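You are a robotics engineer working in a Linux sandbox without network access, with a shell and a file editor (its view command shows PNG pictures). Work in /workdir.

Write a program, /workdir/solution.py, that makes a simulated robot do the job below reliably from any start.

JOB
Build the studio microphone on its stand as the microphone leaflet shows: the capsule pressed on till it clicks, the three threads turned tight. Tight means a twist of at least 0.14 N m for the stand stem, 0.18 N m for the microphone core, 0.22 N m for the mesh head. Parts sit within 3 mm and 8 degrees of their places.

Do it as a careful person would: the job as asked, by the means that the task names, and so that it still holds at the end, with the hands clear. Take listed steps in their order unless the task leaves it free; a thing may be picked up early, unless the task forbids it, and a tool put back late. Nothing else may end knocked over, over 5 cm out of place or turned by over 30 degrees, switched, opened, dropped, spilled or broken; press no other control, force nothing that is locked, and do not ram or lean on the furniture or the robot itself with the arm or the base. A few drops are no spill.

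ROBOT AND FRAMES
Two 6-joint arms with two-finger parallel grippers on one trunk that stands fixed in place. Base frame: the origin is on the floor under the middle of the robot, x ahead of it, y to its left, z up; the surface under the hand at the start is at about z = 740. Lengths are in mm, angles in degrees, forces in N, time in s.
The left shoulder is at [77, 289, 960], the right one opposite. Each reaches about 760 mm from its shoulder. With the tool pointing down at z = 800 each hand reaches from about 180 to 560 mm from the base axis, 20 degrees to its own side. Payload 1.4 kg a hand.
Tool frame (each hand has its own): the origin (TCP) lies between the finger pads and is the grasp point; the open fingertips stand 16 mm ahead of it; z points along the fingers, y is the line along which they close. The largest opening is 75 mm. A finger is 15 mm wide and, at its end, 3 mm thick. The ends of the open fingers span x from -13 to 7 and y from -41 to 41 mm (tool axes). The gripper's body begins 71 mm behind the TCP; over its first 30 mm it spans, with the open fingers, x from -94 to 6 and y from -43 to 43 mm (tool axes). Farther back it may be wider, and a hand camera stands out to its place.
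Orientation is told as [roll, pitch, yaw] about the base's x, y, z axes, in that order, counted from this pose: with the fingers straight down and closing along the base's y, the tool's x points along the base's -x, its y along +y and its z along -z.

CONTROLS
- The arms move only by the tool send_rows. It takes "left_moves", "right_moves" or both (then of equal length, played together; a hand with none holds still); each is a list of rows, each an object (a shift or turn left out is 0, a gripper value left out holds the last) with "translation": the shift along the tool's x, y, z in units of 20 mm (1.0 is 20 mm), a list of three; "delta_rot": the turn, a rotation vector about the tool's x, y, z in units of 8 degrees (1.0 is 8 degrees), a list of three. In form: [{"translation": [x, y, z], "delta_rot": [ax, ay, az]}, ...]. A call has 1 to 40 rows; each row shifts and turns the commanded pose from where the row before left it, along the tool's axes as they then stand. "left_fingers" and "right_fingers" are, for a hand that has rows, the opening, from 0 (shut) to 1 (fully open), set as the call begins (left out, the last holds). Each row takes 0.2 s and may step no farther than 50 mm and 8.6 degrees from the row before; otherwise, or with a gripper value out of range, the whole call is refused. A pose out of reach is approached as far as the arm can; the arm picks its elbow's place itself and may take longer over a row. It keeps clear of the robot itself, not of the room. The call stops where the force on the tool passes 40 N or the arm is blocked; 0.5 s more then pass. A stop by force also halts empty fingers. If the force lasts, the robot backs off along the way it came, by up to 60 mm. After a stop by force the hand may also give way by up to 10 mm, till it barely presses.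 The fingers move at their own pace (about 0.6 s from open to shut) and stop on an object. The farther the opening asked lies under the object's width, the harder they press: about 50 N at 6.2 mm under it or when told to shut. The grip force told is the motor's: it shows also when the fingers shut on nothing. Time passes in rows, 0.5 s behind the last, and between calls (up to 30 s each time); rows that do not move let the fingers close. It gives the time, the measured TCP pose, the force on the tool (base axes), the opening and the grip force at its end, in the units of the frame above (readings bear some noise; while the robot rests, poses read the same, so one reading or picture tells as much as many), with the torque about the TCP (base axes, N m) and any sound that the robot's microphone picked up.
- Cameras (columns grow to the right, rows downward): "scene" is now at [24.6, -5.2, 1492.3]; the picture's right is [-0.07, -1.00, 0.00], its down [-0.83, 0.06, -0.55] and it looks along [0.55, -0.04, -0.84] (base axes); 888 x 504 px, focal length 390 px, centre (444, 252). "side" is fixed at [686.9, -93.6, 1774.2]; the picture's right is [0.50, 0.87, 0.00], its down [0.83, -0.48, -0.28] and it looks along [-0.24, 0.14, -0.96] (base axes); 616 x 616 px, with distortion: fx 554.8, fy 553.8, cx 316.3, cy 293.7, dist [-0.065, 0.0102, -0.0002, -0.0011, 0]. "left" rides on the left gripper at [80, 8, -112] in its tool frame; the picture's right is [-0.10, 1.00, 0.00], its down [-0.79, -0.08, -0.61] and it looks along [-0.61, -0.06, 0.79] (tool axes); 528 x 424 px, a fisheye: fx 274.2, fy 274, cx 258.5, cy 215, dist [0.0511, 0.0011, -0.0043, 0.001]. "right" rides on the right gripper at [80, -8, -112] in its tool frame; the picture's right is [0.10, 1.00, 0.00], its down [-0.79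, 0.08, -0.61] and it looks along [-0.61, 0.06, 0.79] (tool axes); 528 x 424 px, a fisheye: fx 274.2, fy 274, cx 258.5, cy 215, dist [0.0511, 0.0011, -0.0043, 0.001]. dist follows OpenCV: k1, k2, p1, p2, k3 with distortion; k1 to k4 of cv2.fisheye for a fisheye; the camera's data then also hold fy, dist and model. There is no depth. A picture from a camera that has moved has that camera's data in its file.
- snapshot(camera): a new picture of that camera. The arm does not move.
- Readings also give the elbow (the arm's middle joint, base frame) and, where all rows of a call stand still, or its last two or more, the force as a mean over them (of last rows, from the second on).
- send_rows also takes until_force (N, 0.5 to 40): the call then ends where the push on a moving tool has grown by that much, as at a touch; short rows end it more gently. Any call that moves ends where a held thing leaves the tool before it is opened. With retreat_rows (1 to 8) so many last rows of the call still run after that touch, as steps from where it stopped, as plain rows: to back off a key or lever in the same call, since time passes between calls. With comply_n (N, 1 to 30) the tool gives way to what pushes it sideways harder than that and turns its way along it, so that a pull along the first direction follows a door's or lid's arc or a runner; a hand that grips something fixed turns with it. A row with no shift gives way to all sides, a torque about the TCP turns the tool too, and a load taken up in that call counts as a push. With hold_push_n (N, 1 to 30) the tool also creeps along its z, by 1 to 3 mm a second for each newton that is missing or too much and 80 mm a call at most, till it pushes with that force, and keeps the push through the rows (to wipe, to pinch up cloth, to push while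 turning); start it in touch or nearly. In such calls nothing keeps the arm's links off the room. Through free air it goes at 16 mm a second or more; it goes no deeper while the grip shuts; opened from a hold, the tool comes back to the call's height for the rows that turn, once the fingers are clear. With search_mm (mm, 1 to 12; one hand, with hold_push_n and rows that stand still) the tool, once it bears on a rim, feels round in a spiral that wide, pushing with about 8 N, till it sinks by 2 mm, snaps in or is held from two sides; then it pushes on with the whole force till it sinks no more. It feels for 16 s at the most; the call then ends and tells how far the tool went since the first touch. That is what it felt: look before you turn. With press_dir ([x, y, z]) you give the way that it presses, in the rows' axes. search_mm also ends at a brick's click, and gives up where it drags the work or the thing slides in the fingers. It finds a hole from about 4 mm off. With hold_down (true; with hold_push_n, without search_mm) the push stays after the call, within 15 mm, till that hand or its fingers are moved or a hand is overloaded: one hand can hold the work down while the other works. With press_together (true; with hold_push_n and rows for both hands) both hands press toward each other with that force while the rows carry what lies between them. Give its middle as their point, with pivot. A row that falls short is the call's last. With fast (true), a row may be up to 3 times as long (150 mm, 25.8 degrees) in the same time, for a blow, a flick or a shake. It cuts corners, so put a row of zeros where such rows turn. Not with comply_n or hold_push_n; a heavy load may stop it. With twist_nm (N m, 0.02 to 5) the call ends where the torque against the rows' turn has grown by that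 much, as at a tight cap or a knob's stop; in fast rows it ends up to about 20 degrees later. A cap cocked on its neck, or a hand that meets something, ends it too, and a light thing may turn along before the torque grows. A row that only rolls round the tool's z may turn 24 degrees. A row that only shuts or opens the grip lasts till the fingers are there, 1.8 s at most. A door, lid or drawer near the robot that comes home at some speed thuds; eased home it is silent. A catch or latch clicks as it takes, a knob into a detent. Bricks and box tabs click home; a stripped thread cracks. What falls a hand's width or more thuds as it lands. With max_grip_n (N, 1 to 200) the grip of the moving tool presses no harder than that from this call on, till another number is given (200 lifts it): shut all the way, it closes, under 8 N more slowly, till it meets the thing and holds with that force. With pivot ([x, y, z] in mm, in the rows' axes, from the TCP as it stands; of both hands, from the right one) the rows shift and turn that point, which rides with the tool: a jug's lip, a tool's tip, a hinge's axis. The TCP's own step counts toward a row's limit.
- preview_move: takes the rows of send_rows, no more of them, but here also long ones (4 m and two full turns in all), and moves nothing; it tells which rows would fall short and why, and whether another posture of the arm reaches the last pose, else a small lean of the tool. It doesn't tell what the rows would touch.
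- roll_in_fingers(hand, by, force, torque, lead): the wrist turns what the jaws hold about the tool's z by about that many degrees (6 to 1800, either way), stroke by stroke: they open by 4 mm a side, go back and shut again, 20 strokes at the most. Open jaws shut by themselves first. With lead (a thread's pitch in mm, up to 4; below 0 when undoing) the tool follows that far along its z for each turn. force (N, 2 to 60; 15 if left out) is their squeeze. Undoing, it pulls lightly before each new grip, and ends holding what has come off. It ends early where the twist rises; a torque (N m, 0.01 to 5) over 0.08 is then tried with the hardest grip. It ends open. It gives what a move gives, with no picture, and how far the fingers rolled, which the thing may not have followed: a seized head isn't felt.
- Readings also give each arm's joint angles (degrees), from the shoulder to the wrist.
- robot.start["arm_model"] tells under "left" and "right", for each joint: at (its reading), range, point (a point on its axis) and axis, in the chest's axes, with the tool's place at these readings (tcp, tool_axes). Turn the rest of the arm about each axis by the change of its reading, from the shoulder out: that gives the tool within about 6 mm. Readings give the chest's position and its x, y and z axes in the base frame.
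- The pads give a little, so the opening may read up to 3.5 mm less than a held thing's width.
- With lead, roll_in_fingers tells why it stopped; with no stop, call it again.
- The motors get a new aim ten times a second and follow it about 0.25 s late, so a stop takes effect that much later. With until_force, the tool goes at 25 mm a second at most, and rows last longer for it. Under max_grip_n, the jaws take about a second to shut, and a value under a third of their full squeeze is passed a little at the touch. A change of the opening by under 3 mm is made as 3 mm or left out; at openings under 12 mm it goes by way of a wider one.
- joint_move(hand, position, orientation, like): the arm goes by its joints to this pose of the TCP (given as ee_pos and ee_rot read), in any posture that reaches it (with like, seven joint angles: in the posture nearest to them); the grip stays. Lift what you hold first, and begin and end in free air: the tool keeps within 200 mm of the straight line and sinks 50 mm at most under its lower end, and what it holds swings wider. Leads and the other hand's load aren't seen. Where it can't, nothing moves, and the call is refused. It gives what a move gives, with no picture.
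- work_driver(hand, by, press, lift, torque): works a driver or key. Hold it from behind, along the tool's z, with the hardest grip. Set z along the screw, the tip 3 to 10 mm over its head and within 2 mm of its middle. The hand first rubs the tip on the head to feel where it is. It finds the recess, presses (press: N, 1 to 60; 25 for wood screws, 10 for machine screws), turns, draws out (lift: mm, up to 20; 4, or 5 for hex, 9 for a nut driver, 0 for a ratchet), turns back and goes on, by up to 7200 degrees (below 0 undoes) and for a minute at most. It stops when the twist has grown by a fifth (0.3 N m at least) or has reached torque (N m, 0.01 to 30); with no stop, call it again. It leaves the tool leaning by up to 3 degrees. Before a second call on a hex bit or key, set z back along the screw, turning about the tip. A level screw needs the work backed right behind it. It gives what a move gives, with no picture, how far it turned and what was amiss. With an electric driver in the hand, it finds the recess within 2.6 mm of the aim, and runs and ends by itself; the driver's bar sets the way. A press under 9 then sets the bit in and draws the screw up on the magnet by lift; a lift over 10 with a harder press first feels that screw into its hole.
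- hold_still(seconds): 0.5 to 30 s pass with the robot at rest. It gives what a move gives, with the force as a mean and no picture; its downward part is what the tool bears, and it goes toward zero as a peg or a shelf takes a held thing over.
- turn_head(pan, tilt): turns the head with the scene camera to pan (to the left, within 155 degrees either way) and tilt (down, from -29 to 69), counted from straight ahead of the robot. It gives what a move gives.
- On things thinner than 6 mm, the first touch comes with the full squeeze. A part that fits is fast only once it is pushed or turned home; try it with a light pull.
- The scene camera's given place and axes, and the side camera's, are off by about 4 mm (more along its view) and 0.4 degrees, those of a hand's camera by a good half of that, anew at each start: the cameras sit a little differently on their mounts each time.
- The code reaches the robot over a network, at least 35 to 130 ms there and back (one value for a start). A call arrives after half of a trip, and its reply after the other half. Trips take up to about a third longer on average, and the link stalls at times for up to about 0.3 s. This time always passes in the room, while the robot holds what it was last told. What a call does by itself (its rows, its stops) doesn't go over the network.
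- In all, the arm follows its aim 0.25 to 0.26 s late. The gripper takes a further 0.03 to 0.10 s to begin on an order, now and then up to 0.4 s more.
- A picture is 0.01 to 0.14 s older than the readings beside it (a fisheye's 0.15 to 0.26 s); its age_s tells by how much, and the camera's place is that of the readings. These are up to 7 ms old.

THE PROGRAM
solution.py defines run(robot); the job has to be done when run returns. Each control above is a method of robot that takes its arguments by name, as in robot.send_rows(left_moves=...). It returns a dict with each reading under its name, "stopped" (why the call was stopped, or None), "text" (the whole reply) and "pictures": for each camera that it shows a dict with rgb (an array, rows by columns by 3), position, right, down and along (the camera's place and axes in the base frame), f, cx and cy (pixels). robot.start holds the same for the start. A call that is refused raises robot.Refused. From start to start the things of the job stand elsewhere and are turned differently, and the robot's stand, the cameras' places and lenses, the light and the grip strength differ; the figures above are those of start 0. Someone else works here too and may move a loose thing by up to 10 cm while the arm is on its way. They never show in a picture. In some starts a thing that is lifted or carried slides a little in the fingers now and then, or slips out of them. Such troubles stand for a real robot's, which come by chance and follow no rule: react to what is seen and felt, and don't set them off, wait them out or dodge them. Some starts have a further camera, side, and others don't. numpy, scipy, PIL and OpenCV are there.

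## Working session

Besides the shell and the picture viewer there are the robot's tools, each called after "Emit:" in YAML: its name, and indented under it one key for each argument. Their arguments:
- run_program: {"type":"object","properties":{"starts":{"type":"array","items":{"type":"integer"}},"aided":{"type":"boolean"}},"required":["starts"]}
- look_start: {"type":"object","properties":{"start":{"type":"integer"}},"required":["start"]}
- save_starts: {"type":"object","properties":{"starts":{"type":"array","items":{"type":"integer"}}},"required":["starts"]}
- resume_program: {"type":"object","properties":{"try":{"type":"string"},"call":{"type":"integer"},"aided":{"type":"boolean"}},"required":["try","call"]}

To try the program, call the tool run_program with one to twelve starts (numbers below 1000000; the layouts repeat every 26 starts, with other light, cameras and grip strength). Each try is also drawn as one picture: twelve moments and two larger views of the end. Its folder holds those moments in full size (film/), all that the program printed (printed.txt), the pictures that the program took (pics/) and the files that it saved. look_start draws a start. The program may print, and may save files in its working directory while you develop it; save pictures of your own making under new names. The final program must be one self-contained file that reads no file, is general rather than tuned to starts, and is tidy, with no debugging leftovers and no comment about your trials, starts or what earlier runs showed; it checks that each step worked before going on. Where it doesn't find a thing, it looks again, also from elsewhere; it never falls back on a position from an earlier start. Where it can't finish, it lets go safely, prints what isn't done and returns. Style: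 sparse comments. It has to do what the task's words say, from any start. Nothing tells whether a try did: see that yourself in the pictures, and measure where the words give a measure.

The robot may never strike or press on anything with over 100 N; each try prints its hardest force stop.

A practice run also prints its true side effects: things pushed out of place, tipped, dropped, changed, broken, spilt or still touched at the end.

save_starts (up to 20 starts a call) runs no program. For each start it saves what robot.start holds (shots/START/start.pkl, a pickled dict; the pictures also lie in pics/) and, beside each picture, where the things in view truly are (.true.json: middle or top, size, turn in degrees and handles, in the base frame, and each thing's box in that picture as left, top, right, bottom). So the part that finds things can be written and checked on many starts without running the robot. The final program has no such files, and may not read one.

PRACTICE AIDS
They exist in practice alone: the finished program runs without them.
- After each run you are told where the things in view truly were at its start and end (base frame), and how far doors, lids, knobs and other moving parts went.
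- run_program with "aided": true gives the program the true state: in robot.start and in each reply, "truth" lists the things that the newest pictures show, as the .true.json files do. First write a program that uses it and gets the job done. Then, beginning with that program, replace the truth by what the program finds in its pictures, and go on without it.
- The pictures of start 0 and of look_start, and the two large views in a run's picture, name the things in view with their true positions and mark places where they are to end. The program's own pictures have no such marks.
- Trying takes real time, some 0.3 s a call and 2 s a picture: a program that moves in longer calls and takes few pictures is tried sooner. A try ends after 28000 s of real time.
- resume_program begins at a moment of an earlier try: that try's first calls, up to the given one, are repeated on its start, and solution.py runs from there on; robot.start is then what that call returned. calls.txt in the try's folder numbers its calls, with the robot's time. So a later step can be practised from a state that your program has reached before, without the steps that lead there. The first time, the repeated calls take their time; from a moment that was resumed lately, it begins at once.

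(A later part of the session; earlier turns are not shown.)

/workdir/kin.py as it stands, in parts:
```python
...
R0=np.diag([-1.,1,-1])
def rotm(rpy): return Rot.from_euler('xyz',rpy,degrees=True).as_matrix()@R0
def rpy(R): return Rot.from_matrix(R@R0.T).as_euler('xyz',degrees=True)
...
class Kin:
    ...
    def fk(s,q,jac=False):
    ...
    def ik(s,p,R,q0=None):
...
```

```bash
cd /workdir && cut -c1-190 runs/006_start2/printed.txt
```

```text
jm 2.9 err [ 0.9 -0.5  4.9] dq [-0.02 -0.59 -0.02 -0.08 -0.04 -0.16] F [2.8, -0.7, 0.2] [0.02, 0.06, -0.05] None
[{'name': 'rubber damper', 'centre': [277.0, 265.0, 753.0], 'size': [34.0, 34.0, 10.0], 'yaw': -80.0, 'tilt': 32, 'foot_top_z': [738.0, 768.0]}, {'name': 'microphone sleeve', 'centre': [502.
hold 4.5 err [ 0.3 -1.3  4.7] dq [ 0.07 -0.53 -0.12  0.05 -0.16 -0.17] F [-0.5, 0.3, 0.7] [0.01, -0.02, 0.02] None
zero 5.4 err [ 0.3 -1.3  4.6] dq [ 0.07 -0.52 -0.1   0.02 -0.16 -0.17] F [0.5, 0.2, -0.3] [0.01, -0.02, -0.01] None
0 2 6.2 err [-1.4 -0.5  1.4] dq [ 0.14 -0.39  0.29 -0.1  -0.04 -0.04] F [-0.7, 0.6, 0.8] [0.02, 0.03, 0.02] None
0 2 7.0 err [-1.4 -0.7  0.7] dq [ 0.15 -0.26  0.23 -0.07 -0.07  0.03] F [2.1, -2.2, -0.4] [0.0, -0.02, 0.06] None
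0 2 7.9 err [-1.5 -1.1  1.2] dq [ 0.23 -0.32  0.25 -0.13  0.06  0.16] F [-4.0, 1.9, -0.4] [0.01, 0.01, 0.03] None
0 2 8.7 err [-1.1 -0.4  0.7] dq [ 0.13 -0.24  0.21 -0.07  0.06  0.16] F [-2.5, 1.3, -0.8] [0.01, 0.0, 0.02] None
0 2 9.6 err [-1.6 -0.1 -0.1] dq [ 0.16 -0.28  0.47 -0.28  0.15  0.25] F [-2.2, 0.3, -0.9] [-0.04, 0.0, 0.05] None
0 -2 10.4 err [ 0.2 -0.2  0. ] dq [ 0.03  0.01  0.05 -0.16  0.09  0.09] F [-0.5, 1.2, -0.5] [0.01, -0.01, 0.05] None
0 -2 11.2 err [ 1.5 -1.5  0.3] dq [ 0.05  0.34 -0.47  0.03  0.04  0.04] F [2.7, -2.4, -0.3] [0.0, -0.02, 0.02] None
0 -2 12.0 err [ 2.2  0.  -1.1] dq [-0.2   0.5  -0.46  0.05 -0.14 -0.14] F [2.1, -1.7, -0.5] [-0.01, 0.01, -0.03] None
0 -2 12.9 err [ 1.4  0.7 -0.6] dq [-0.21  0.25 -0.24  0.09 -0.15 -0.15] F [1.4, -0.5, 2.3] [0.07, 0.09, -0.02] None
0 -2 13.7 err [ 1.5  0.7 -0.7] dq [-0.29  0.32 -0.36  0.24 -0.38 -0.28] F [1.8, 0.1, -0.9] [-0.02, 0.02, -0.03] None
0 -2 14.5 err [ 0.9 -0.1 -1.3] dq [-0.14  0.42 -0.4   0.28 -0.28 -0.17] F [1.5, -0.7, 0.5] [0.0, 0.05, -0.02] None
0 -2 15.3 err [ 0.2  0.3 -2.2] dq [-0.13  0.35 -0.08  0.03 -0.27 -0.16] F [2.8, -0.1, -0.2] [0.01, 0.05, -0.05] None
0 -2 16.2 err [ 0.3  0.8 -2.2] dq [-0.2   0.35 -0.14  0.19 -0.32 -0.21] F [1.9, -1.1, -1.4] [0.0, 0.02, -0.02] None
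0 -2 17.0 err [ 0.7  1.3 -2.2] dq [-0.3   0.36 -0.15  0.18 -0.39 -0.28] F [1.5, -1.0, 0.5] [0.03, 0.01, 0.01] None
0 -2 17.8 err [ 0.8  1.  -2.4] dq [-0.28  0.47 -0.31  0.33 -0.38 -0.26] F [2.0, -0.7, 0.2] [0.01, 0.02, -0.02] None
0 2 18.6 err [-0.8  1.4 -2.4] dq [-0.18  0.17  0.08  0.24 -0.31 -0.18] F [-0.2, -0.2, 0.1] [0.06, 0.03, 0.01] None
0 2 19.5 err [-2.1  2.4 -2.6] dq [-0.16 -0.13  0.53  0.1  -0.22 -0.1 ] F [-0.6, -0.9, -0.6] [0.0, -0.02, 0.03] None
0 2 20.3 err [-2.   0.7 -0.5] dq [ 0.05 -0.31  0.47 -0.06 -0.06  0.04] F [-5.0, 3.9, -1.2] [-0.01, -0.02, -0.02] None
0 2 21.1 err [-1.7  0.2 -0.8] dq [ 0.11 -0.17  0.36 -0.09  0.05  0.15] F [-1.7, 0.0, -0.7] [0.02, 0.01, 0.0] None
0 2 22.0 err [-1.7 -0.1 -0.5] dq [ 0.15 -0.21  0.4  -0.19  0.07  0.17] F [-4.6, 3.4, -0.4] [-0.01, 0.01, 0.09] None
1 2 22.8 err [-0.8 -0.6 -0.2] dq [ 0.13 -0.04  0.1  -0.06  0.06  0.16] F [2.1, -2.8, 0.7] [0.03, 0.07, 0.04] None
1 2 23.6 err [-0.2 -1.6 -0.5] dq [ 0.2   0.2  -0.14 -0.06  0.11  0.21] F [3.6, -0.9, -0.1] [0.01, 0.01, 0.03] None
1 2 24.4 err [ 0.  -1.7 -0.9] dq [ 0.19  0.33 -0.27  0.04  0.11  0.21] F [1.5, -0.3, 0.9] [0.01, -0.02, 0.05] None
1 2 25.3 err [ 0.  -1.6 -1.6] dq [ 0.23  0.43 -0.29  0.05  0.23  0.23] F [1.6, -0.5, -0.1] [0.01, 0.05, 0.02] None
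1 2 26.1 err [-0.6 -1.9 -2.2] dq [ 0.34  0.48 -0.25  0.07  0.38  0.39] F [1.4, -0.9, -0.3] [0.05, 0.0, 0.04] None
1 -2 26.9 err [-0.7 -0.8 -2.2] dq [ 0.19  0.34 -0.06  0.03  0.2   0.21] F [-0.4, -0.4, 0.2] [0.02, 0.01, 0.02] None
1 -2 27.8 err [-1.   0.7 -2.1] dq [ 0.    0.11  0.21 -0.02 -0.    0.  ] F [-0.6, 0.0, -0.2] [0.01, 0.01, -0.02] None
1 -2 28.6 err [-1.8  1.2 -1.7] dq [-0.03 -0.17  0.53 -0.16 -0.13 -0.02] F [0.0, -0.1, -1.9] [0.01, -0.01, 0.01] None
1 -2 29.4 err [-1.   0.5 -0.6] dq [-0.04 -0.16  0.36 -0.21 -0.2  -0.1 ] F [-1.3, 2.3, 0.1] [-0.04, 0.01, -0.07] None
1 -2 30.2 err [-1.1  0.2 -0.5] dq [ 0.01 -0.15  0.33 -0.18 -0.17 -0.07] F [-5.0, 2.8, -0.7] [-0.03, -0.02, 0.02] None
1 -2 31.1 err [-0.3  0.4  0.7] dq [-0.09 -0.26  0.29 -0.24 -0.23 -0.14] F [-2.2, 2.4, 0.1] [-0.01, -0.03, 0.01] None
1 -2 31.9 err [-0.3  1.   1.7] dq [-0.16 -0.47  0.38 -0.22 -0.28 -0.19] F [-1.4, 1.6, 0.9] [-0.01, -0.01, -0.04] None
1 -2 32.7 err [0.  0.6 1.5] dq [-0.14 -0.36  0.28 -0.23 -0.26 -0.17] F [-1.4, 0.4, -1.3] [-0.03, -0.06, 0.0] None
1 -2 33.5 err [0.3 1.4 1.6] dq [-0.26 -0.42  0.34 -0.23 -0.35 -0.26] F [-2.0, 1.5, 0.2] [-0.04, -0.05, -0.04] None
1 -2 34.4 err [0.7 1.8 1.5] dq [-0.34 -0.39  0.34 -0.25 -0.41 -0.32] F [-2.2, 1.9, -0.2] [0.0, 0.0, -0.07] None
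1 2 35.2 err [1.2 0.4 1.6] dq [-0.2  -0.15 -0.01 -0.14 -0.23 -0.15] F [-0.1, 0.2, -0.7] [-0.04, -0.04, -0.04] None
1 2 36.0 err [ 1.3 -0.8  1.5] dq [-0.06  0.02 -0.21 -0.1  -0.14 -0.05] F [0.8, -0.9, -0.2] [0.0, -0.01, -0.04] None
1 2 36.8 err [ 1.  -1.6 -0.3] dq [ 0.06  0.37 -0.42  0.05 -0.06  0.04] F [2.2, -1.4, -0.2] [0.0, -0.01, -0.01] None
1 2 37.7 err [ 0.7 -1.1 -0.3] dq [ 0.05  0.27 -0.28  0.01  0.01  0.11] F [1.1, -0.8, 0.0] [0.0, -0.01, 0.05] None
1 2 38.5 err [ 0.8 -1.  -0.1] dq [ 0.03  0.3  -0.43  0.23 -0.01  0.09] F [2.3, -1.2, -0.2] [0.0, -0.02, 0.03] None
2 2 39.3 err [ 0.  -0.7 -1.4] dq [ 0.07  0.22  0.07 -0.28  0.02  0.12] F [-2.3, 0.6, -1.0] [-0.09, -0.06, 0.06] None
2 2 40.1 err [-0.8 -0.2 -3.7] dq [ 0.12  0.39  0.23 -0.32  0.15  0.16] F [-0.9, 0.2, -1.7] [-0.01, -0.02, 0.0] None
2 2 41.0 err [-0.7  0.3 -4.6] dq [ 0.    0.43  0.41 -0.54 -0.03  0.08] F [0.7, -2.2, -1.1] [0.01, -0.02, 0.03] None
2 2 41.8 err [-1.   0.1 -4.7] dq [ 0.1   0.41  0.46 -0.57  0.14  0.15] F [0.2, -0.7, -2.1] [-0.07, -0.09, 0.01] None
2 2 42.6 err [-0.4  0.4 -4.4] dq [-0.04  0.44  0.35 -0.49 -0.06  0.05] F [-1.5, 0.9, -1.4] [-0.03, -0.04, 0.02] None
2 -2 43.5 err [-0.5  0.4 -2. ] dq [-0.03  0.15  0.18 -0.13 -0.05  0.05] F [1.5, -1.4, 0.3] [0.04, 0.0, 0.03] None
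2 -2 44.3 err [-1.2  1.1 -1.5] dq [-0.05  0.01  0.12  0.27 -0.07  0.04] F [0.2, -1.6, 0.5] [0.04, 0.01, 0.03] None
2 -2 45.1 err [-1.6 -0.3  0.5] dq [ 0.18 -0.22  0.1   0.22  0.13  0.13] F [1.9, -1.4, -0.6] [0.04, 0.07, -0.02] None
2 -2 46.0 err [-0.5  0.1  2.4] dq [ 0.01 -0.42  0.06  0.15 -0.02  0.08] F [0.3, -1.5, 1.5] [0.03, 0.08, 0.02] None
2 -2 46.8 err [-1.5 -0.2  2.2] dq [ 0.16 -0.48  0.13  0.25  0.12  0.11] F [-3.4, 3.0, 0.1] [0.04, 0.03, -0.03] None
2 -2 47.6 err [-1.1 -1.3  2.4] dq [ 0.24 -0.35 -0.02  0.17  0.1   0.1 ] F [-2.9, 1.9, 1.5] [0.08, 0.1, -0.06] None
2 -2 48.5 err [-0.3 -0.7  3.4] dq [ 0.07 -0.4  -0.21  0.41 -0.05  0.05] F [0.3, 0.7, 1.4] [0.0, 0.05, -0.02] None
2 -2 49.3 err [-0.2 -0.7  3.3] dq [ 0.06 -0.38 -0.22  0.39 -0.05  0.04] F [1.2, 0.0, 0.6] [0.01, 0.05, 0.02] None
2 -2 50.1 err [-0.9 -1.3  3.4] dq [ 0.18 -0.43 -0.17  0.4  -0.04  0.05] F [3.6, -1.1, 1.2] [0.11, 0.06, -0.04] None
2 -2 51.0 err [-0.7 -0.8  3.1] dq [ 0.12 -0.39 -0.22  0.5  -0.01  0.08] F [0.2, 0.3, 1.2] [0.01, 0.03, 0.04] None
2 2 51.8 err [-0.5 -1.3  1. ] dq [ 0.16 -0.12  0.03 -0.11  0.02  0.11] F [0.0, 0.0, -0.6] [0.0, -0.06, 0.0] None
2 2 52.6 err [-0.5 -0.2 -1.4] dq [ 0.03  0.09  0.24 -0.33 -0.08  0.02] F [0.0, 0.4, -0.5] [-0.03, -0.03, 0.01] None
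2 2 53.5 err [-0.4  0.1 -3. ] dq [ 0.    0.28  0.34 -0.51 -0.03  0.07] F [-0.6, 0.6, -0.8] [-0.01, -0.04, 0.01] None
2 2 54.3 err [-0.3  0.1 -4.5] dq [-0.01  0.49  0.38 -0.67 -0.04  0.07] F [-0.6, -0.4, -0.6] [-0.01, -0.01, 0.03] None
2 2 55.1 err [-0.3  0.6 -4.1] dq [-0.07  0.43  0.29 -0.42 -0.09  0.03] F [0.2, -0.3, -1.2] [-0.07, -0.08, 0.04] None
0 20 56.1 err [ 0.7 -0.8 -0.1] dq [ 0.06  0.12 -0.02 -0.3   0.11  0.11] F [-4.0, 2.1, -0.3] [-0.03, 0.0, 0.05] None
0 -20 57.2 err [ 2.  -0.3  0.1] dq [-0.24  0.43 -0.72  0.48 -0.41 -0.31] F [4.8, -3.3, 0.0] [0.09, 0.05, -0.05] None
0 -20 58.2 err [ 1.4  0.5 -1.7] dq [-0.31  0.51 -0.45  0.33 -0.47 -0.34] F [2.1, -1.7, 0.1] [0.0, 0.01, -0.07] None
0 20 59.2 err [-1.4 -0.8  1.7] dq [ 0.21 -0.39  0.2  -0.01  0.12  0.21] F [-5.8, 3.8, -1.5] [-0.04, -0.09, 0.04] None
1 20 60.3 err [-1.3 -0.1 -1.7] dq [ 0.16  0.15 -0.    0.25  0.19  0.18] F [3.2, -2.4, -0.1] [0.04, 0.03, 0.03] None
1 -20 61.3 err [-0.4  1.   1.4] dq [-0.15 -0.41  0.31 -0.11 -0.28 -0.18] F [-0.6, 1.0, 1.3] [0.01, 0.03, -0.05] None
1 -20 62.3 err [0.5 0.9 0.6] dq [-0.21 -0.19  0.23 -0.26 -0.31 -0.23] F [-2.1, 1.6, -0.3] [-0.02, -0.04, -0.02] None
1 20 63.4 err [ 0.7 -0.9 -0.9] dq [ 0.07  0.49 -0.67  0.58  0.11  0.13] F [1.6, -2.2, 0.4] [0.02, 0.02, 0.01] None
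2 20 64.4 err [-0.3 -0.2 -4.1] dq [ 0.07  0.47  0.22 -0.39  0.12  0.13] F [0.2, 0.7, -1.4] [-0.02, -0.02, 0.02] None
2 -20 65.4 err [ 0.2 -0.7  3. ] dq [ 0.09 -0.27 -0.28  0.35  0.14  0.13] F [-0.4, -0.4, 2.3] [0.04, 0.05, 0.04] None
2 -20 66.5 err [-0.7 -0.6  3.2] dq [ 0.14 -0.44 -0.17  0.52  0.1   0.1 ] F [0.3, 0.0, 1.3] [0.09, 0.06, 0.03] None
2 20 67.5 err [-2.5 -0.6 -3.2] dq [ 0.28  0.13  0.46 -0.29  0.12  0.13] F [0.5, 0.1, -0.8] [-0.01, 0.0, -0.01] None
every row is in reach
```

```bash
cd /workdir
cat > solution.py <<'E'
import numpy as np, pickle, os, sys
sys.path.insert(0,'/workdir')
from kin import *
np.set_printoptions(precision=2,suppress=True,linewidth=200)
def run(robot):
    K={h:Kin(robot.start,h) for h in('left','right')}
    log=[]; rng=np.random.default_rng(1)
    def go(h,p,R,snap=None):
        r=robot.joint_move(hand=h,position=list(p),orientation=list(rpy(R)))
        if snap:
            r=robot.hold_still(seconds=.5)
            s=robot.snapshot(camera=snap)
            log.append(dict(h=h,cam=snap,cmd=(p,R),r=r,pic=s['pictures'][snap]))
        return r
    go('right',[280,-450,1000],R0); go('left',[280,450,1000],R0)
    robot.turn_head(pan=0,tilt=58)
    s=robot.snapshot(camera='scene')
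    T={t['name']:t for t in s['truth']}
    sh=np.array(T['pop shield']['centre']); B=sh+[-62,240,0]; B[2]=752
    log.append(dict(cam='scene',pic=s['pictures']['scene'],truth=s['truth'],B=B))
    for h,sg in(('left',1),('right',-1)):
        n=0
        while n<24:
            p=B+[rng.uniform(-200,30),sg*rng.uniform(-30,200 if sg>0 else 100),rng.uniform(100,230)]
            rad=np.degrees(np.arctan2(p[1]-sg*300,p[0]-60))
            R=rotm([rng.uniform(-25,25),-rng.uniform(0,55),rad+rng.uniform(-50,50)])
            q,e=K[h].ik(p,R)
            if e>.5 or (np.minimum(q-K[h].rng[:,0],K[h].rng[:,1]-q)<5).any(): continue
            c=p+R@[80,0,-112]; d=R.T@(B+[0,0,14]-c); d/=np.linalg.norm(d)
            if c[2]<870 or not(-.45<d[0]<.1) or abs(d[1])>.4 or d[2]<0: continue
            _,_,P,_=K[h].fk(q,True)
            pts=np.array([p,c,P[3],P[5],p+R@[-44,0,-80]])
            if np.min(np.linalg.norm(pts[:,:2]-sh[:2],axis=1)+np.maximum(0,pts[:,2]-960))<150: continue
            try: go(h,p,R,h); n+=1
            except robot.Refused as e: print(e)
        go(h,[330,sg*120,1000],R0)
        go(h,[280,sg*450,1000],R0)
    pickle.dump((robot.start,log),open('log.pkl','wb'))
E
```

```text
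(no output)
```

Emit:
run_program:
  starts: [1,12,21]
  aided: true

```text
start 1: the program ran to its end; ended at 120 s after 152 calls; force stops 0; side effects: none; picture: runs/007_start1/film.png
truly, at the start (base frame, mm): rubber damper middle [602.0, 307.0, 757.0], turned 0.0 degrees; microphone sleeve middle [492.0, 208.0, 776.0], turned -105.0 degrees; trim ring middle [332.0, -171.0, 755.0], turned -98.0 degrees; pop shield middle [542.0, -210.0, 852.0], turned -90.0 degrees; stand stem middle [359.0, 262.0, 764.0], turned -78.0 degrees; microphone core middle [324.0, 148.0, 768.0], turned 121.0 degrees; microphone capsule middle [521.0, 136.0, 762.0], turned 82.0 degrees; mesh head middle [600.0, -11.0, 775.0], turned -84.0 degrees; microphone stand base middle [480.0, 30.0, 768.0], turned -90.0 degrees; microphone work board middle [470.0, 30.0, 754.0], turned -90.0 degrees; folded orange t-shirt middle [463.0, -410.0, 771.0], turned -89.0 degrees
truly, at the end (base frame, mm): rubber damper middle [602.0, 307.0, 757.0], turned 0.0 degrees; microphone sleeve middle [492.0, 208.0, 776.0], turned -105.0 degrees; trim ring middle [332.0, -171.0, 755.0], turned -98.0 degrees; pop shield middle [542.0, -210.0, 852.0], turned -90.0 degrees; stand stem middle [359.0, 262.0, 764.0], turned -78.0 degrees; microphone core middle [324.0, 148.0, 768.0], turned 121.0 degrees; microphone capsule middle [521.0, 136.0, 762.0], turned 82.0 degrees; mesh head middle [600.0, -11.0, 775.0], turned -84.0 degrees; folded orange t-shirt middle [463.0, -410.0, 771.0], turned -89.0 degrees; folded orange t-shirt middle [473.0, -406.0, 750.0], turned -91.0 degrees; earplug case middle [480.0, -695.0, 749.0], turned -2.0 degrees

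start 12: the program ran to its end; ended at 131 s after 152 calls; force stops 0; side effects: none; picture: runs/007_start12/film.png
truly, at the start (base frame, mm): rubber damper middle [355.0, -49.0, 757.0], turned 1.0 degrees; microphone sleeve middle [528.0, 185.0, 776.0], turned -111.0 degrees; trim ring middle [387.0, -289.0, 756.0], turned 150.0 degrees; pop shield middle [542.0, -260.0, 852.0], turned -90.0 degrees; stand stem middle [577.0, 115.0, 764.0], turned -126.0 degrees; microphone core middle [385.0, 191.0, 772.0], turned 59.0 degrees; microphone capsule middle [513.0, -188.0, 762.0], turned 37.0 degrees; mesh head middle [635.0, -112.0, 763.0], turned 43.0 degrees; microphone stand base middle [480.0, -20.0, 768.0], turned -90.0 degrees; microphone work board middle [470.0, -20.0, 754.0], turned -90.0 degrees; folded orange t-shirt middle [463.0, -460.0, 771.0], turned -89.0 degrees; folded orange t-shirt middle [473.0, -456.0, 750.0], turned -91.0 degrees
truly, at the end (base frame, mm): rubber damper middle [355.0, -49.0, 757.0], turned 1.0 degrees; microphone sleeve middle [528.0, 185.0, 776.0], turned -111.0 degrees; trim ring middle [387.0, -289.0, 756.0], turned 150.0 degrees; pop shield middle [542.0, -260.0, 852.0], turned -90.0 degrees; stand stem middle [577.0, 115.0, 764.0], turned -126.0 degrees; microphone core middle [385.0, 191.0, 772.0], turned 59.0 degrees; microphone capsule middle [513.0, -188.0, 762.0], turned 37.0 degrees; mesh head middle [635.0, -112.0, 763.0], turned 43.0 degrees; folded orange t-shirt middle [463.0, -460.0, 771.0], turned -89.0 degrees; folded orange t-shirt middle [473.0, -456.0, 750.0], turned -91.0 degrees; yellow block middle [515.0, 708.0, 752.0], turned -86.0 degrees; earplug case middle [480.0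, -745.0, 749.0], turned -2.0 degrees

start 21: the program ran to its end; ended at 134 s after 152 calls; force stops 0; side effects: none; picture: runs/007_start21/film.png
truly, at the start (base frame, mm): rubber damper middle [401.0, -98.0, 757.0], turned -85.0 degrees; microphone sleeve middle [529.0, 215.0, 776.0], turned -176.0 degrees; trim ring middle [415.0, -270.0, 756.0], turned 116.0 degrees; pop shield middle [592.0, -310.0, 852.0], turned -90.0 degrees; stand stem middle [447.0, 232.0, 764.0], turned -97.0 degrees; microphone core middle [409.0, 16.0, 772.0], turned -22.0 degrees; microphone capsule middle [679.0, -259.0, 752.0], turned 93.0 degrees; mesh head middle [477.0, -189.0, 775.0], turned 114.0 degrees; microphone stand base middle [530.0, -70.0, 768.0], turned -90.0 degrees; microphone work board middle [520.0, -70.0, 754.0], turned -90.0 degrees; folded orange t-shirt middle [513.0, -510.0, 771.0], turned -89.0 degrees; folded orange t-shirt middle [523.0, -506.0, 750.0], turned -91.0 degrees
truly, at the end (base frame, mm): rubber damper middle [401.0, -98.0, 757.0], turned -85.0 degrees; microphone sleeve middle [529.0, 215.0, 776.0], turned -176.0 degrees; trim ring middle [415.0, -270.0, 756.0], turned 116.0 degrees; pop shield middle [592.0, -310.0, 852.0], turned -90.0 degrees; stand stem middle [447.0, 232.0, 764.0], turned -97.0 degrees; microphone core middle [409.0, 16.0, 772.0], turned -22.0 degrees; microphone capsule middle [679.0, -259.0, 752.0], turned 93.0 degrees; mesh head middle [477.0, -189.0, 775.0], turned 114.0 degrees; folded orange t-shirt middle [513.0, -510.0, 771.0], turned -89.0 degrees; folded orange t-shirt middle [523.0, -506.0, 750.0], turned -91.0 degrees; yellow block middle [565.0, 658.0, 752.0], turned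 -86.0 degrees
```

```bash
cd /workdir; ls runs
```

```text
003_start0
004_start0
005_start2
006_start2
007_start1
007_start12
007_start21
```

```bash
cd /workdir && cat > vis0.py <<'E'
import numpy as np, cv2, pickle
from scipy.spatial.transform import Rotation as Rot
from scipy.ndimage import map_coordinates
from kin import *
np.set_printoptions(precision=2,suppress=True,linewidth=200)
class Cam:
    def __init__(s,pic):
        s.rgb=pic['rgb']; s.p=np.array(pic['position'],float)
        M=np.array([pic['right'],pic['down'],pic['along']],float).T
        u,_,v=np.linalg.svd(M); s.R=u@v
        s.f=np.array([pic['f'],pic.get('fy',pic['f'])]); s.c=np.array([pic['cx'],pic['cy']])
        s.model=pic.get('model'); s.k=pic.get('dist')
    def px(s,P):
        q=(np.asarray(P,float)-s.p)@s.R
        if s.model=='fisheye':
            r=np.hypot(q[...,0],q[...,1])+1e-9; t=np.arctan2(r,q[...,2]); t2=t*t; k=s.k
            d=t*(1+t2*(k[0]+t2*(k[1]+t2*(k[2]+t2*k[3]))))
            return q[...,:2]*(d/r)[...,None]*s.f+s.c
        xy=q[...,:2]/np.maximum(q[...,2:],1e-3)
        if s.model=='radial':
            r2=(xy**2).sum(-1,keepdims=True); xy=xy*(1+s.k[0]*r2+s.k[1]*r2*r2)
        return xy*s.f+s.c
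    def ray(s,uv):
        xy=(np.asarray(uv,float)-s.c)/s.f
        if s.model=='fisheye':
            d=np.linalg.norm(xy,axis=-1)+1e-9; t=d.copy(); k=s.k
            for _ in range(8):
                t2=t*t; t=d/(1+t2*(k[0]+t2*(k[1]+t2*(k[2]+t2*k[3]))))
            v=np.concatenate([xy*(np.sin(t)/d)[...,None],np.cos(t)[...,None]],-1)
        else:
            v=np.concatenate([xy,np.ones_like(xy[...,:1])],-1); v/=np.linalg.norm(v,axis=-1,keepdims=True)
        return v@s.R.T
    def hit(s,uv,z):
        d=s.ray(uv); return s.p+d*((z-s.p[2])/d[...,2])[...,None]
def circ(c,r,n=60):
    t=np.arange(n)*2*np.pi/n
    return np.array(c)+r*np.c_[np.cos(t),np.sin(t),0*t], np.c_[-np.sin(t),np.cos(t),0*t]
def seg(a,b,n):
    a,b=np.array(a,float),np.array(b,float); t=(np.arange(n)+.5)/n
    return a+t[:,None]*(b-a), np.tile((b-a)/np.linalg.norm(b-a),(n,1))
def rect(c,hx,hy,nx,ny):
    c=np.array(c,float); v=[c+[sx*hx,sy*hy,0] for sx,sy in((1,1),(-1,1),(-1,-1),(1,-1))]
    return [seg(v[i],v[(i+1)%4],(nx,ny)[i%2]) for i in range(4)]
def draw(cam,pts,sc=2,gain=1.3,im=None,col=(255,0,255)):
    if im is None:
        im=cv2.resize(cam.rgb[:,:,::-1],None,fx=sc,fy=sc,interpolation=cv2.INTER_CUBIC)
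        im=(255*(im/255.)**(1/gain)).astype(np.uint8)
    for u in cam.px(pts):
        if np.abs(u).max()<3000: cv2.circle(im,tuple(np.round((u+.5)*sc-.5).astype(int)),1,col,-1)
    return im
E
python3 - <<'E'
import sys; sys.path.insert(0,'/workdir')
from vis0 import *
ims=[]
for run in (1,12,21):
    st,log=pickle.load(open(f'/workdir/runs/007_start{run}/log.pkl','rb'))
    B=log[0]['B']
    E=rect(B+[-10,0,0],135,310,20,40)+[circ(B+[0,0,14],72),circ(B+[0,0,33],5,8)]
    P=np.vstack([e[0] for e in E])
    for i in (1,5,26,30):
        c=Cam(log[i]['pic']); ims.append(draw(c,P,1)[::-1,::-1])
cv2.imwrite('/workdir/pics/a.png',np.vstack([np.hstack(ims[i:i+4]) for i in (0,4,8)]))
E
```

```text
(no output)
```

View /workdir/pics/a.png

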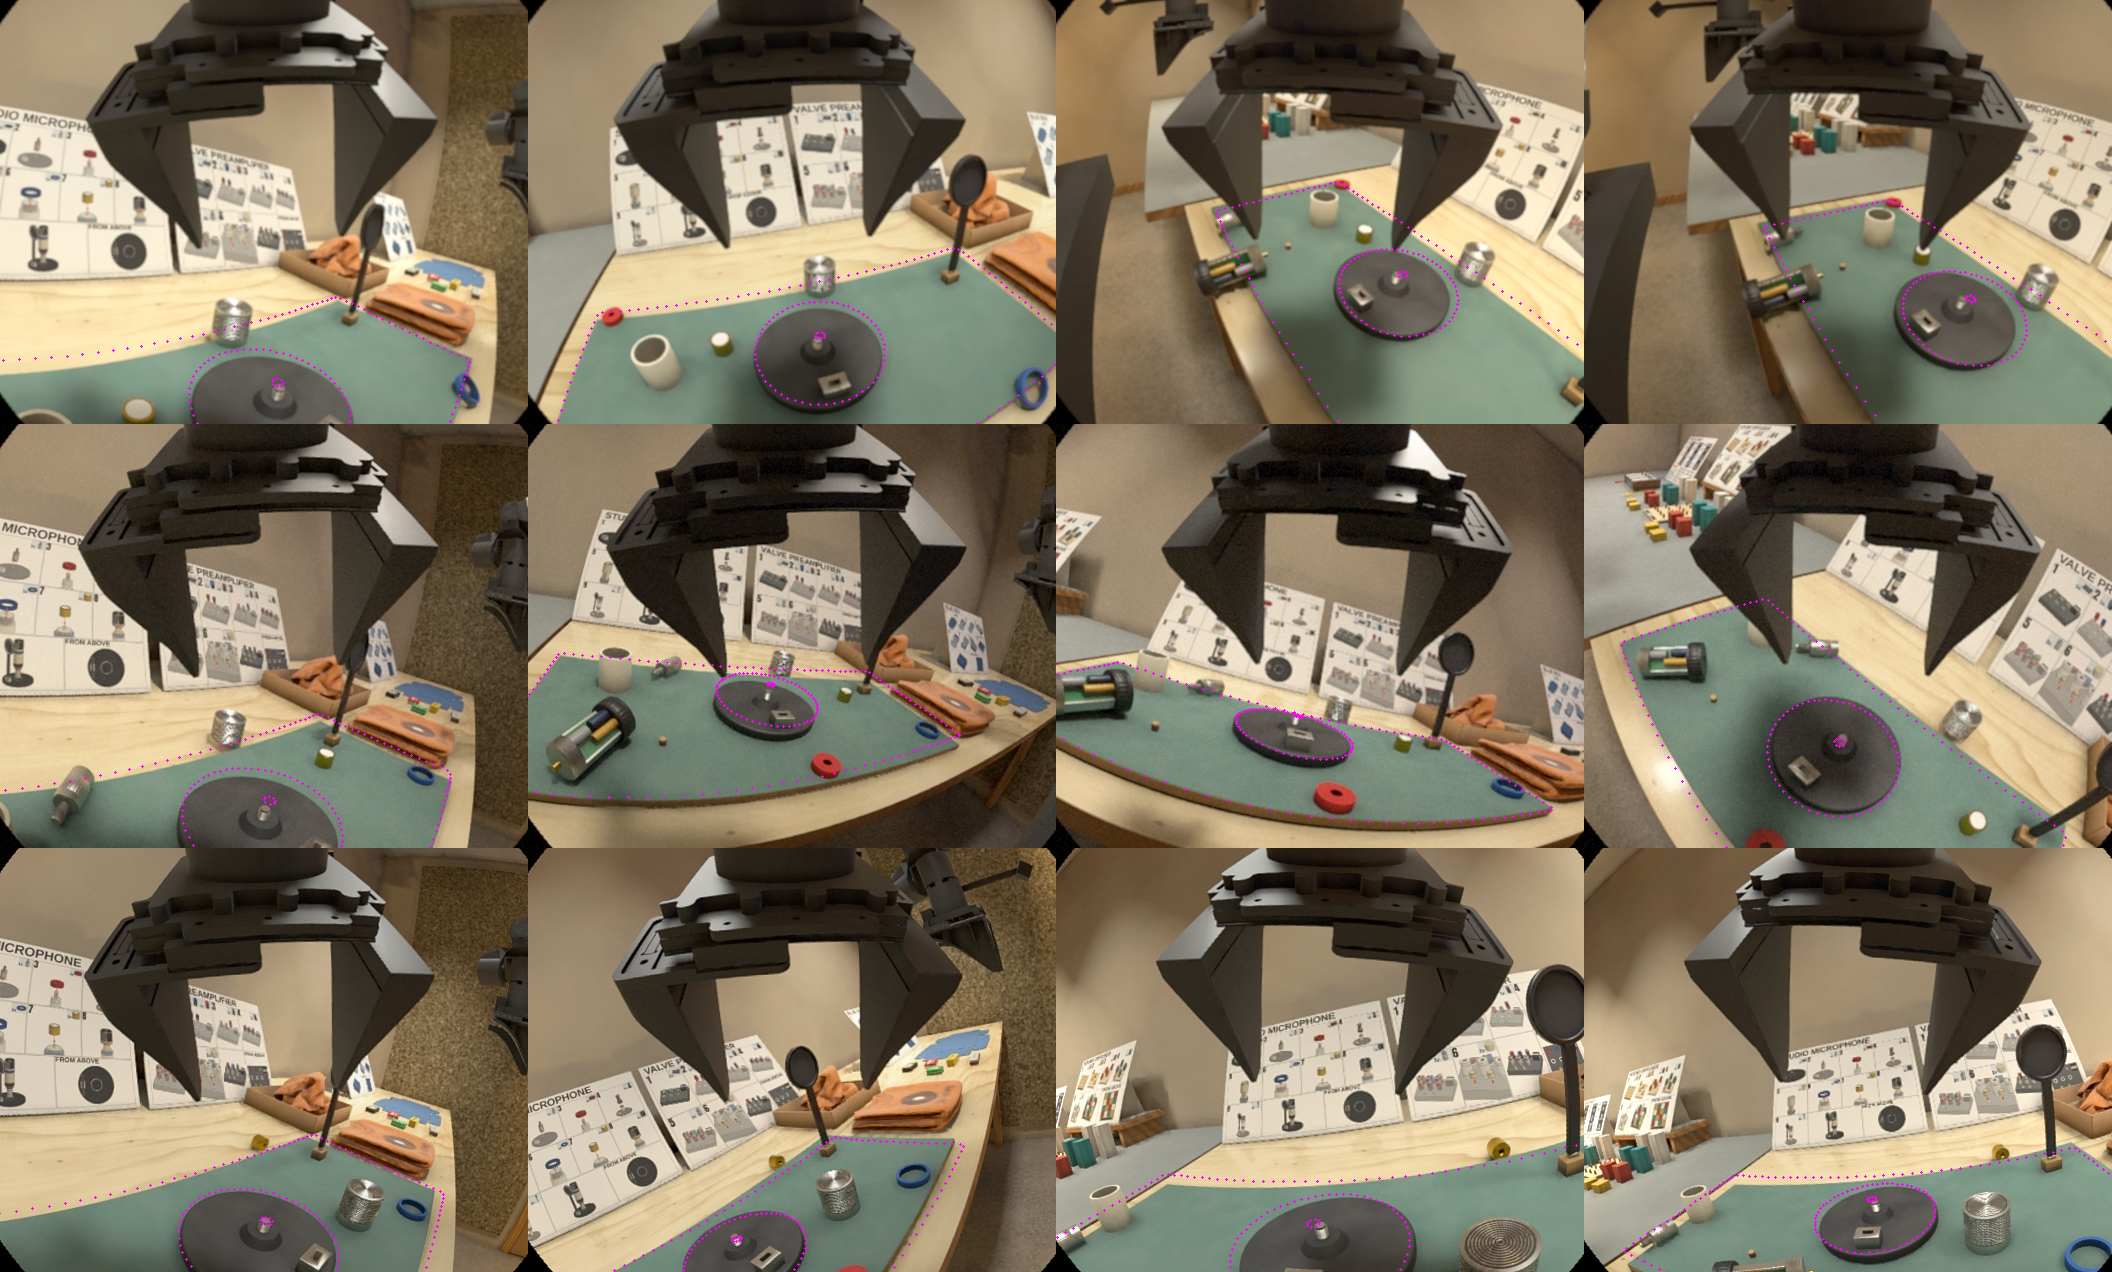

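```bash
cd /workdir && cat >> vis0.py <<'E'
def sample(img,uv):
    uv=np.asarray(uv,np.float32); sh=uv.shape[:-1]; m=uv.reshape(-1,sh[-1] if len(sh)>1 else 1,2)
    return cv2.remap(img,m,None,cv2.INTER_LINEAR,borderMode=cv2.BORDER_REPLICATE).reshape(sh+img.shape[2:])
def green(cam):
    im=cv2.GaussianBlur(cam.rgb.astype(np.float32),(0,0),1.0)
    return np.log((im[...,1]+6)/(im[...,0]+6))
def board_edges(B,cp,g):
    E=rect(B+[-10,0,0],g['hx'],g['hy'],70,30)
    P=np.vstack([e[0] for e in E]); T=np.vstack([e[1] for e in E])
    N=np.cross(T,[0,0,1]); kind=np.repeat([0,1,2,3],[70,30,70,30])
    v=cp-B; d=np.hypot(v[0],v[1])
    p,t=circ(B,g['R'],90); n=np.cross(t,[0,0,1]); near=(n*(cp-p)).sum(1)
    P=np.vstack([P,p[near>15]]); T=np.vstack([T,t[near>15]]); N=np.vstack([N,-n[near>15]]); kind=np.r_[kind,[4]*(near>15).sum()]
    f=g['fil']; c=B+[0,0,g['H']-f]+n*(g['R']-f); w=cp-c; a=(w*n).sum(1); b=w[:,2]
    nn=(b[:,None]*n-a[:,None]*np.array([0,0,1.]))/np.hypot(a,b)[:,None]; p=c+f*nn
    k=near<-15
    return np.vstack([P,p[k]]),np.vstack([T,t[k]]),np.vstack([N,-nn[k]]),np.r_[kind,[5]*k.sum()]
def find_edges(cam,G,im,P,T,N,rad):
    u=cam.px(P); t=cam.px(P+T*.5)-u; t/=np.linalg.norm(t,axis=1)[:,None]; n=np.c_[t[:,1],-t[:,0]]
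    n*=np.sign((n*(cam.px(P+N*.5)-u)).sum(1))[:,None]
    s=np.arange(-rad-4,rad+4.1,.5); uv=u[:,None]+s[None,:,None]*n[:,None]
    g=(sample(G,uv)+sample(G,uv+t[:,None]*1.5)+sample(G,uv-t[:,None]*1.5))/3
    d=g[:,4:-12]-g[:,12:-4]; d=d*(g[:,4:-12]>cam.gthr)
    i=d.argmax(1); r=np.arange(len(P)); st=d[r,i]; off=s[8:-8][i]
    s2=np.arange(-3,3.01,.25); uv=u[:,None]+(off[:,None]+s2)[...,None]*n[:,None]
    c=sum(sample(im,uv+t[:,None]*k) for k in(-2,-1,0,1,2))/5
    a=c[:,:3].mean(1); b=c[:,-3:].mean(1); fr=((c-a[:,None])*(b-a)[:,None]).sum(-1)/(((b-a)**2).sum(-1)[:,None]+1e-6)
    off=off+np.clip(-(np.clip(fr,-.2,1.2)-.5)[:,3:-3].sum(1)*.25,-2,2)
    h,w=G.shape; e=u+off[:,None]*n
    ok=(st>.1)&(e[:,0]>5)&(e[:,1]>5)&(e[:,0]<w-6)&(e[:,1]<h-6)&(np.linalg.norm(e-cam.c,axis=1)<(300 if cam.model else 1e3))&(((P-cam.p)@cam.R[:,2])>0)
    return e,n,ok
def fit_cam(cam,B,g):
    G=green(cam); im=cam.rgb.astype(np.float32); cam.gthr=.1
    p0=cam.p.copy(); R0_=cam.R.copy(); x=np.zeros(6)
    def setx(x): cam.p=p0+x[:3]; cam.R=Rot.from_rotvec(x[3:]).as_matrix()@R0_
    for rad,sig in((22,8),(14,4),(8,2),(4,1),(3,.5),(3,.4)):
        P,T,N,kind=board_edges(B,cam.p,g); e,n,ok=find_edges(cam,G,im,P,T,N,rad)
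        P,e,n,kind=P[ok],e[ok],n[ok],kind[ok]
        f=lambda x:(setx(x),((cam.px(P)-e)*n).sum(1))[1]
        for it in range(4):
            r=f(x); J=np.array([(f(x+d)-r)/d.sum() for d in np.diag([.01]*3+[1e-4]*3)]).T
            w=1/(1+(r/sig)**2)**2/sig**2; pr=np.diag([1/10.**2]*3+[1/.06**2]*3)
            H=J.T@(J*w[:,None])+pr; x=x-np.linalg.solve(H,J.T@(w*r)+pr@x)
        setx(x)
    r=f(x)
    return x,r,kind,np.sqrt(np.diag(np.linalg.inv(H))),P,e,n
E
cat > t1.py <<'E'
from vis0 import *
import sys
g=dict(hx=135,hy=310,R=72,H=12,fil=2)
for run in (1,12,21):
    st,log=pickle.load(open(f'/workdir/runs/007_start{run}/log.pkl','rb'))
    B=log[0]['B']; out=[]
    for i,l in enumerate(log):
        c=Cam(l['pic']); p0,Rc=c.p.copy(),c.R.copy()
        x,r,kind,sd,P,e,n=fit_cam(c,B,g); ok=abs(r)<1
        out.append((i,c.p,c.R,sd,P[ok],e[ok],n[ok],kind[ok]))
        if i and i%4==1:
            h=l['h']; pm=np.array(l['r'][h+'_ee_pos']); Rm=rotm(l['r'][h+'_ee_rot'])
            dp=c.p+c.R@Rc.T@(pm-p0)-pm
            print(run,h,'dTCP',dp,'rot',np.degrees(x[3:]),'n',ok.sum(),len(r),'rms %.2f'%r[ok].std(),np.array([np.median(r[(kind==k)&ok]) if ((kind==k)&ok).any() else 9 for k in range(6)]),sd[:3], 'cam',Rm.T@(p0-pm))
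    pickle.dump(out,open(f'/workdir/runs/007_start{run}/fit.pkl','wb'))
E
python3 t1.py
```

```text
1 left dTCP [-2.91  1.58  1.77] rot [-0.1  -2.51 -0.35] n 101 145 rms 0.29 [ 9.    0.17 -0.02  0.67  9.    0.01] [0.74 0.32 0.48] cam [  79.78    8.21 -112.62]
1 left dTCP [-4.59 -3.59  2.97] rot [-0.06 -1.96 -0.43] n 178 208 rms 0.31 [-0.06 -0.21  0.    0.25 -0.04  0.4 ] [0.36 0.32 0.3 ] cam [  79.79    8.5  -112.02]
1 left dTCP [ 0.15 -1.06 -2.45] rot [-0.67 -2.38 -0.88] n 158 183 rms 0.37 [ 9.    0.52 -0.02  0.77 -0.05 -0.01] [0.41 0.21 0.34] cam [  80.39    8.17 -111.71]
1 left dTCP [-2.07 -0.19  1.89] rot [-0.38 -2.11 -0.29] n 133 156 rms 0.30 [ 9.    0.02 -0.01  0.65 -0.03  0.01] [0.39 0.23 0.31] cam [  80.22    8.28 -112.07]
1 left dTCP [-6.51 -2.5   2.45] rot [-0.51 -2.41  0.28] n 158 183 rms 0.34 [ 9.   -0.37  0.    0.09 -0.04  0.01] [0.56 0.67 0.58] cam [  80.36    8.27 -112.26]
1 left dTCP [-4.1  -1.48  3.12] rot [-0.36 -1.75 -0.35] n 97 130 rms 0.28 [ 9.    9.   -0.    0.17 -0.07  0.02] [0.27 0.38 0.27] cam [  80.31    8.16 -111.96]
1 right dTCP [-2.69 -1.    1.57] rot [-1.71 -1.4  -0.09] n 212 235 rms 0.32 [-0.01 -0.4  -0.01  0.31 -0.02  0.3 ] [0.28 0.25 0.17] cam [  80.29   -9.6  -112.53]
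1 right dTCP [-2.45 -1.1  -1.04] rot [-0.89 -1.9  -0.57] n 168 181 rms 0.23 [-0.01  0.18  9.    0.48  0.01  0.01] [0.7  0.48 0.61] cam [  81.35   -7.75 -112.34]
1 right dTCP [-5.46  3.19  1.85] rot [-1.46 -2.69  0.52] n 170 187 rms 0.33 [-0.03  9.    0.    0.45  0.13  0.38] [0.34 0.46 0.42] cam [  79.81   -9.61 -111.81]
1 right dTCP [-6.   -1.36 -2.46] rot [-0.71 -1.13 -1.27] n 106 115 rms 0.21 [0.02 9.   9.   0.23 0.03 0.04] [0.65 0.55 0.41] cam [  79.97   -9.33 -113.17]
1 right dTCP [-2.19 -2.03  0.3 ] rot [-0.82 -1.49 -0.34] n 114 132 rms 0.27 [-0.01  0.3   9.    0.47  0.05  0.03] [0.48 0.34 0.54] cam [  80.93   -8.54 -112.58]
1 right dTCP [-3.66 -3.56 -1.37] rot [-0.92 -1.88 -1.21] n 155 171 rms 0.29 [ 0.   -0.18  9.    0.16 -0.02  0.02] [0.53 0.66 0.61] cam [  80.8    -8.51 -112.85]
12 left dTCP [-2.29 -0.54  3.45] rot [-1.28 -0.7   1.07] n 112 146 rms 0.39 [ 9.    0.05 -0.01  0.64  0.91  0.05] [0.75 0.3  0.48] cam [  80.52    7.24 -112.27]
12 left dTCP [ 0.16 -1.01  7.15] rot [-1.22 -0.1   0.92] n 150 225 rms 0.39 [ 0.06 -0.04  0.05  9.   -0.29  0.03] [0.21 0.59 0.49] cam [  80.51    7.89 -112.25]
12 left dTCP [-0.1  -2.16 -2.45] rot [-0.72 -0.85  1.34] n 158 178 rms 0.40 [ 9.    0.3  -0.    0.74 -0.26  0.  ] [0.43 0.18 0.31] cam [  80.21    7.24 -111.95]
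12 left dTCP [-1.63 -1.53  1.54] rot [-1.5  -0.76  1.36] n 140 155 rms 0.29 [ 9.    0.03  0.04  0.6  -0.21  0.01] [0.41 0.2  0.3 ] cam [  80.62    7.7  -112.18]
12 left dTCP [-4.12 -0.93  1.78] rot [-1.82 -0.86  1.28] n 141 182 rms 0.35 [ 9.   -0.11  0.02  0.19  0.05  0.04] [0.81 0.66 0.63] cam [  80.12    7.45 -112.2 ]
12 left dTCP [-3.27 -3.47 -1.63] rot [-1.89 -0.88  1.73] n 143 180 rms 0.38 [ 9.   -0.49  0.03  0.07 -0.02 -0.03] [0.39 0.39 0.65] cam [  79.83    6.93 -112.16]
12 right dTCP [-5.23 -2.23 -1.49] rot [-0.18  1.69 -0.96] n 118 130 rms 0.21 [-0.02  0.03  9.    0.27  0.12  0.03] [0.49 0.21 0.39] cam [  79.81   -9.91 -113.21]
12 right dTCP [-4.34  0.06 -2.06] rot [ 0.17  1.16 -1.3 ] n 148 165 rms 0.32 [ 0.   -0.1   9.    0.08 -0.01 -0.  ] [0.44 0.31 0.51] cam [  78.48   -9.85 -112.72]
12 right dTCP [-3.95 -1.39 -1.71] rot [-0.11  0.96 -1.35] n 151 165 rms 0.28 [0.   0.05 9.   0.58 0.   0.02] [0.46 0.26 0.42] cam [  79.56   -9.91 -112.8 ]
12 right dTCP [-5.46 -1.55 -3.81] rot [ 0.51  1.89 -0.78] n 122 152 rms 0.39 [ 0.1  -0.15  9.   -0.15 -0.09 -0.02] [0.44 0.34 0.57] cam [  79.82   -9.77 -113.3 ]
12 right dTCP [-5.45  0.84 -3.79] rot [ 0.27  0.52 -1.12] n 130 147 rms 0.28 [0.   0.04 9.   0.49 0.22 0.05] [0.58 0.27 0.44] cam [  80.28  -10.12 -111.49]
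12 right dTCP [-6.   -0.5  -3.03] rot [ 0.69  1.29 -0.93] n 113 129 rms 0.25 [-0.01  0.1   9.    0.23  0.8   0.03] [0.78 0.27 0.5 ] cam [  79.57   -9.74 -112.43]
21 left dTCP [-7.82  7.07  2.06] rot [-0.47 -2.06 -2.28] n 141 155 rms 0.31 [ 9.   -0.02 -0.02  0.18 -0.02  0.12] [0.68 0.22 0.4 ] cam [  79.33    7.35 -110.95]
21 left dTCP [-3.39  5.91 -3.43] rot [ 0.47  0.37 -2.48] n 142 154 rms 0.27 [9.   0.06 0.01 0.23 0.02 0.  ] [0.58 0.51 0.55] cam [  79.29    6.76 -111.57]
21 left dTCP [-5.1   4.38 -0.55] rot [-1.23 -1.6  -1.84] n 168 200 rms 0.34 [ 0.    0.02 -0.09  0.05 -0.01  0.12] [0.72 0.36 0.5 ] cam [  78.8     6.96 -111.22]
21 left dTCP [-5.01  8.54  6.66] rot [-0.44 -1.56 -1.53] n 146 186 rms 0.34 [ 9.    0.14 -0.04  0.34  0.03  0.07] [0.88 0.25 0.62] cam [  79.15    7.37 -111.19]
21 left dTCP [-2.82  2.34 -0.24] rot [-0.58  0.81 -1.31] n 152 174 rms 0.41 [ 9.   -0.02  0.06 -0.04 -0.01 -0.  ] [0.52 0.43 0.74] cam [  78.71    7.48 -111.13]
21 left dTCP [-3.26  3.16 -1.98] rot [-0.91  0.7  -1.96] n 160 179 rms 0.36 [ 9.   -0.    0.01 -0.08  0.01  0.02] [0.45 0.48 0.59] cam [  79.04    7.75 -111.8 ]
21 right dTCP [-6.7  -2.03 -0.01] rot [ 2.27 -1.6  -0.81] n 142 165 rms 0.28 [0.04 9.   0.   0.38 0.97 0.03] [0.4  0.46 0.41] cam [  78.85   -5.9  -111.36]
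21 right dTCP [-4.35 -2.81 -5.03] rot [ 2.34 -1.38 -2.44] n 114 130 rms 0.34 [0.07 9.   9.   0.29 0.01 0.06] [0.46 0.59 0.48] cam [  77.51   -6.91 -111.6 ]
21 right dTCP [-4.   -2.49 -3.82] rot [ 1.54 -0.17 -2.19] n 136 161 rms 0.26 [-0.03  0.29  9.    0.45 -0.02  0.04] [0.39 0.18 0.36] cam [  77.43   -7.66 -110.98]
21 right dTCP [-4.71 -3.58 -1.53] rot [ 2.87 -0.62 -0.78] n 112 132 rms 0.34 [0.04 9.   9.   0.33 0.42 0.2 ] [0.38 0.4  0.31] cam [  77.91   -6.97 -110.79]
21 right dTCP [-9.98  1.55 -3.09] rot [ 1.86 -2.46 -1.89] n 135 149 rms 0.34 [-0.    9.    0.07  0.1   9.    0.08] [0.61 0.34 0.55] cam [  78.22   -6.2  -111.45]
21 right dTCP [-3.24 -1.02 -2.67] rot [ 1.15 -0.87 -2.98] n 150 193 rms 0.36 [-0.   -0.15  0.03  0.38 -0.02  0.24] [0.46 0.43 0.31] cam [  77.58   -6.47 -112.02]
```

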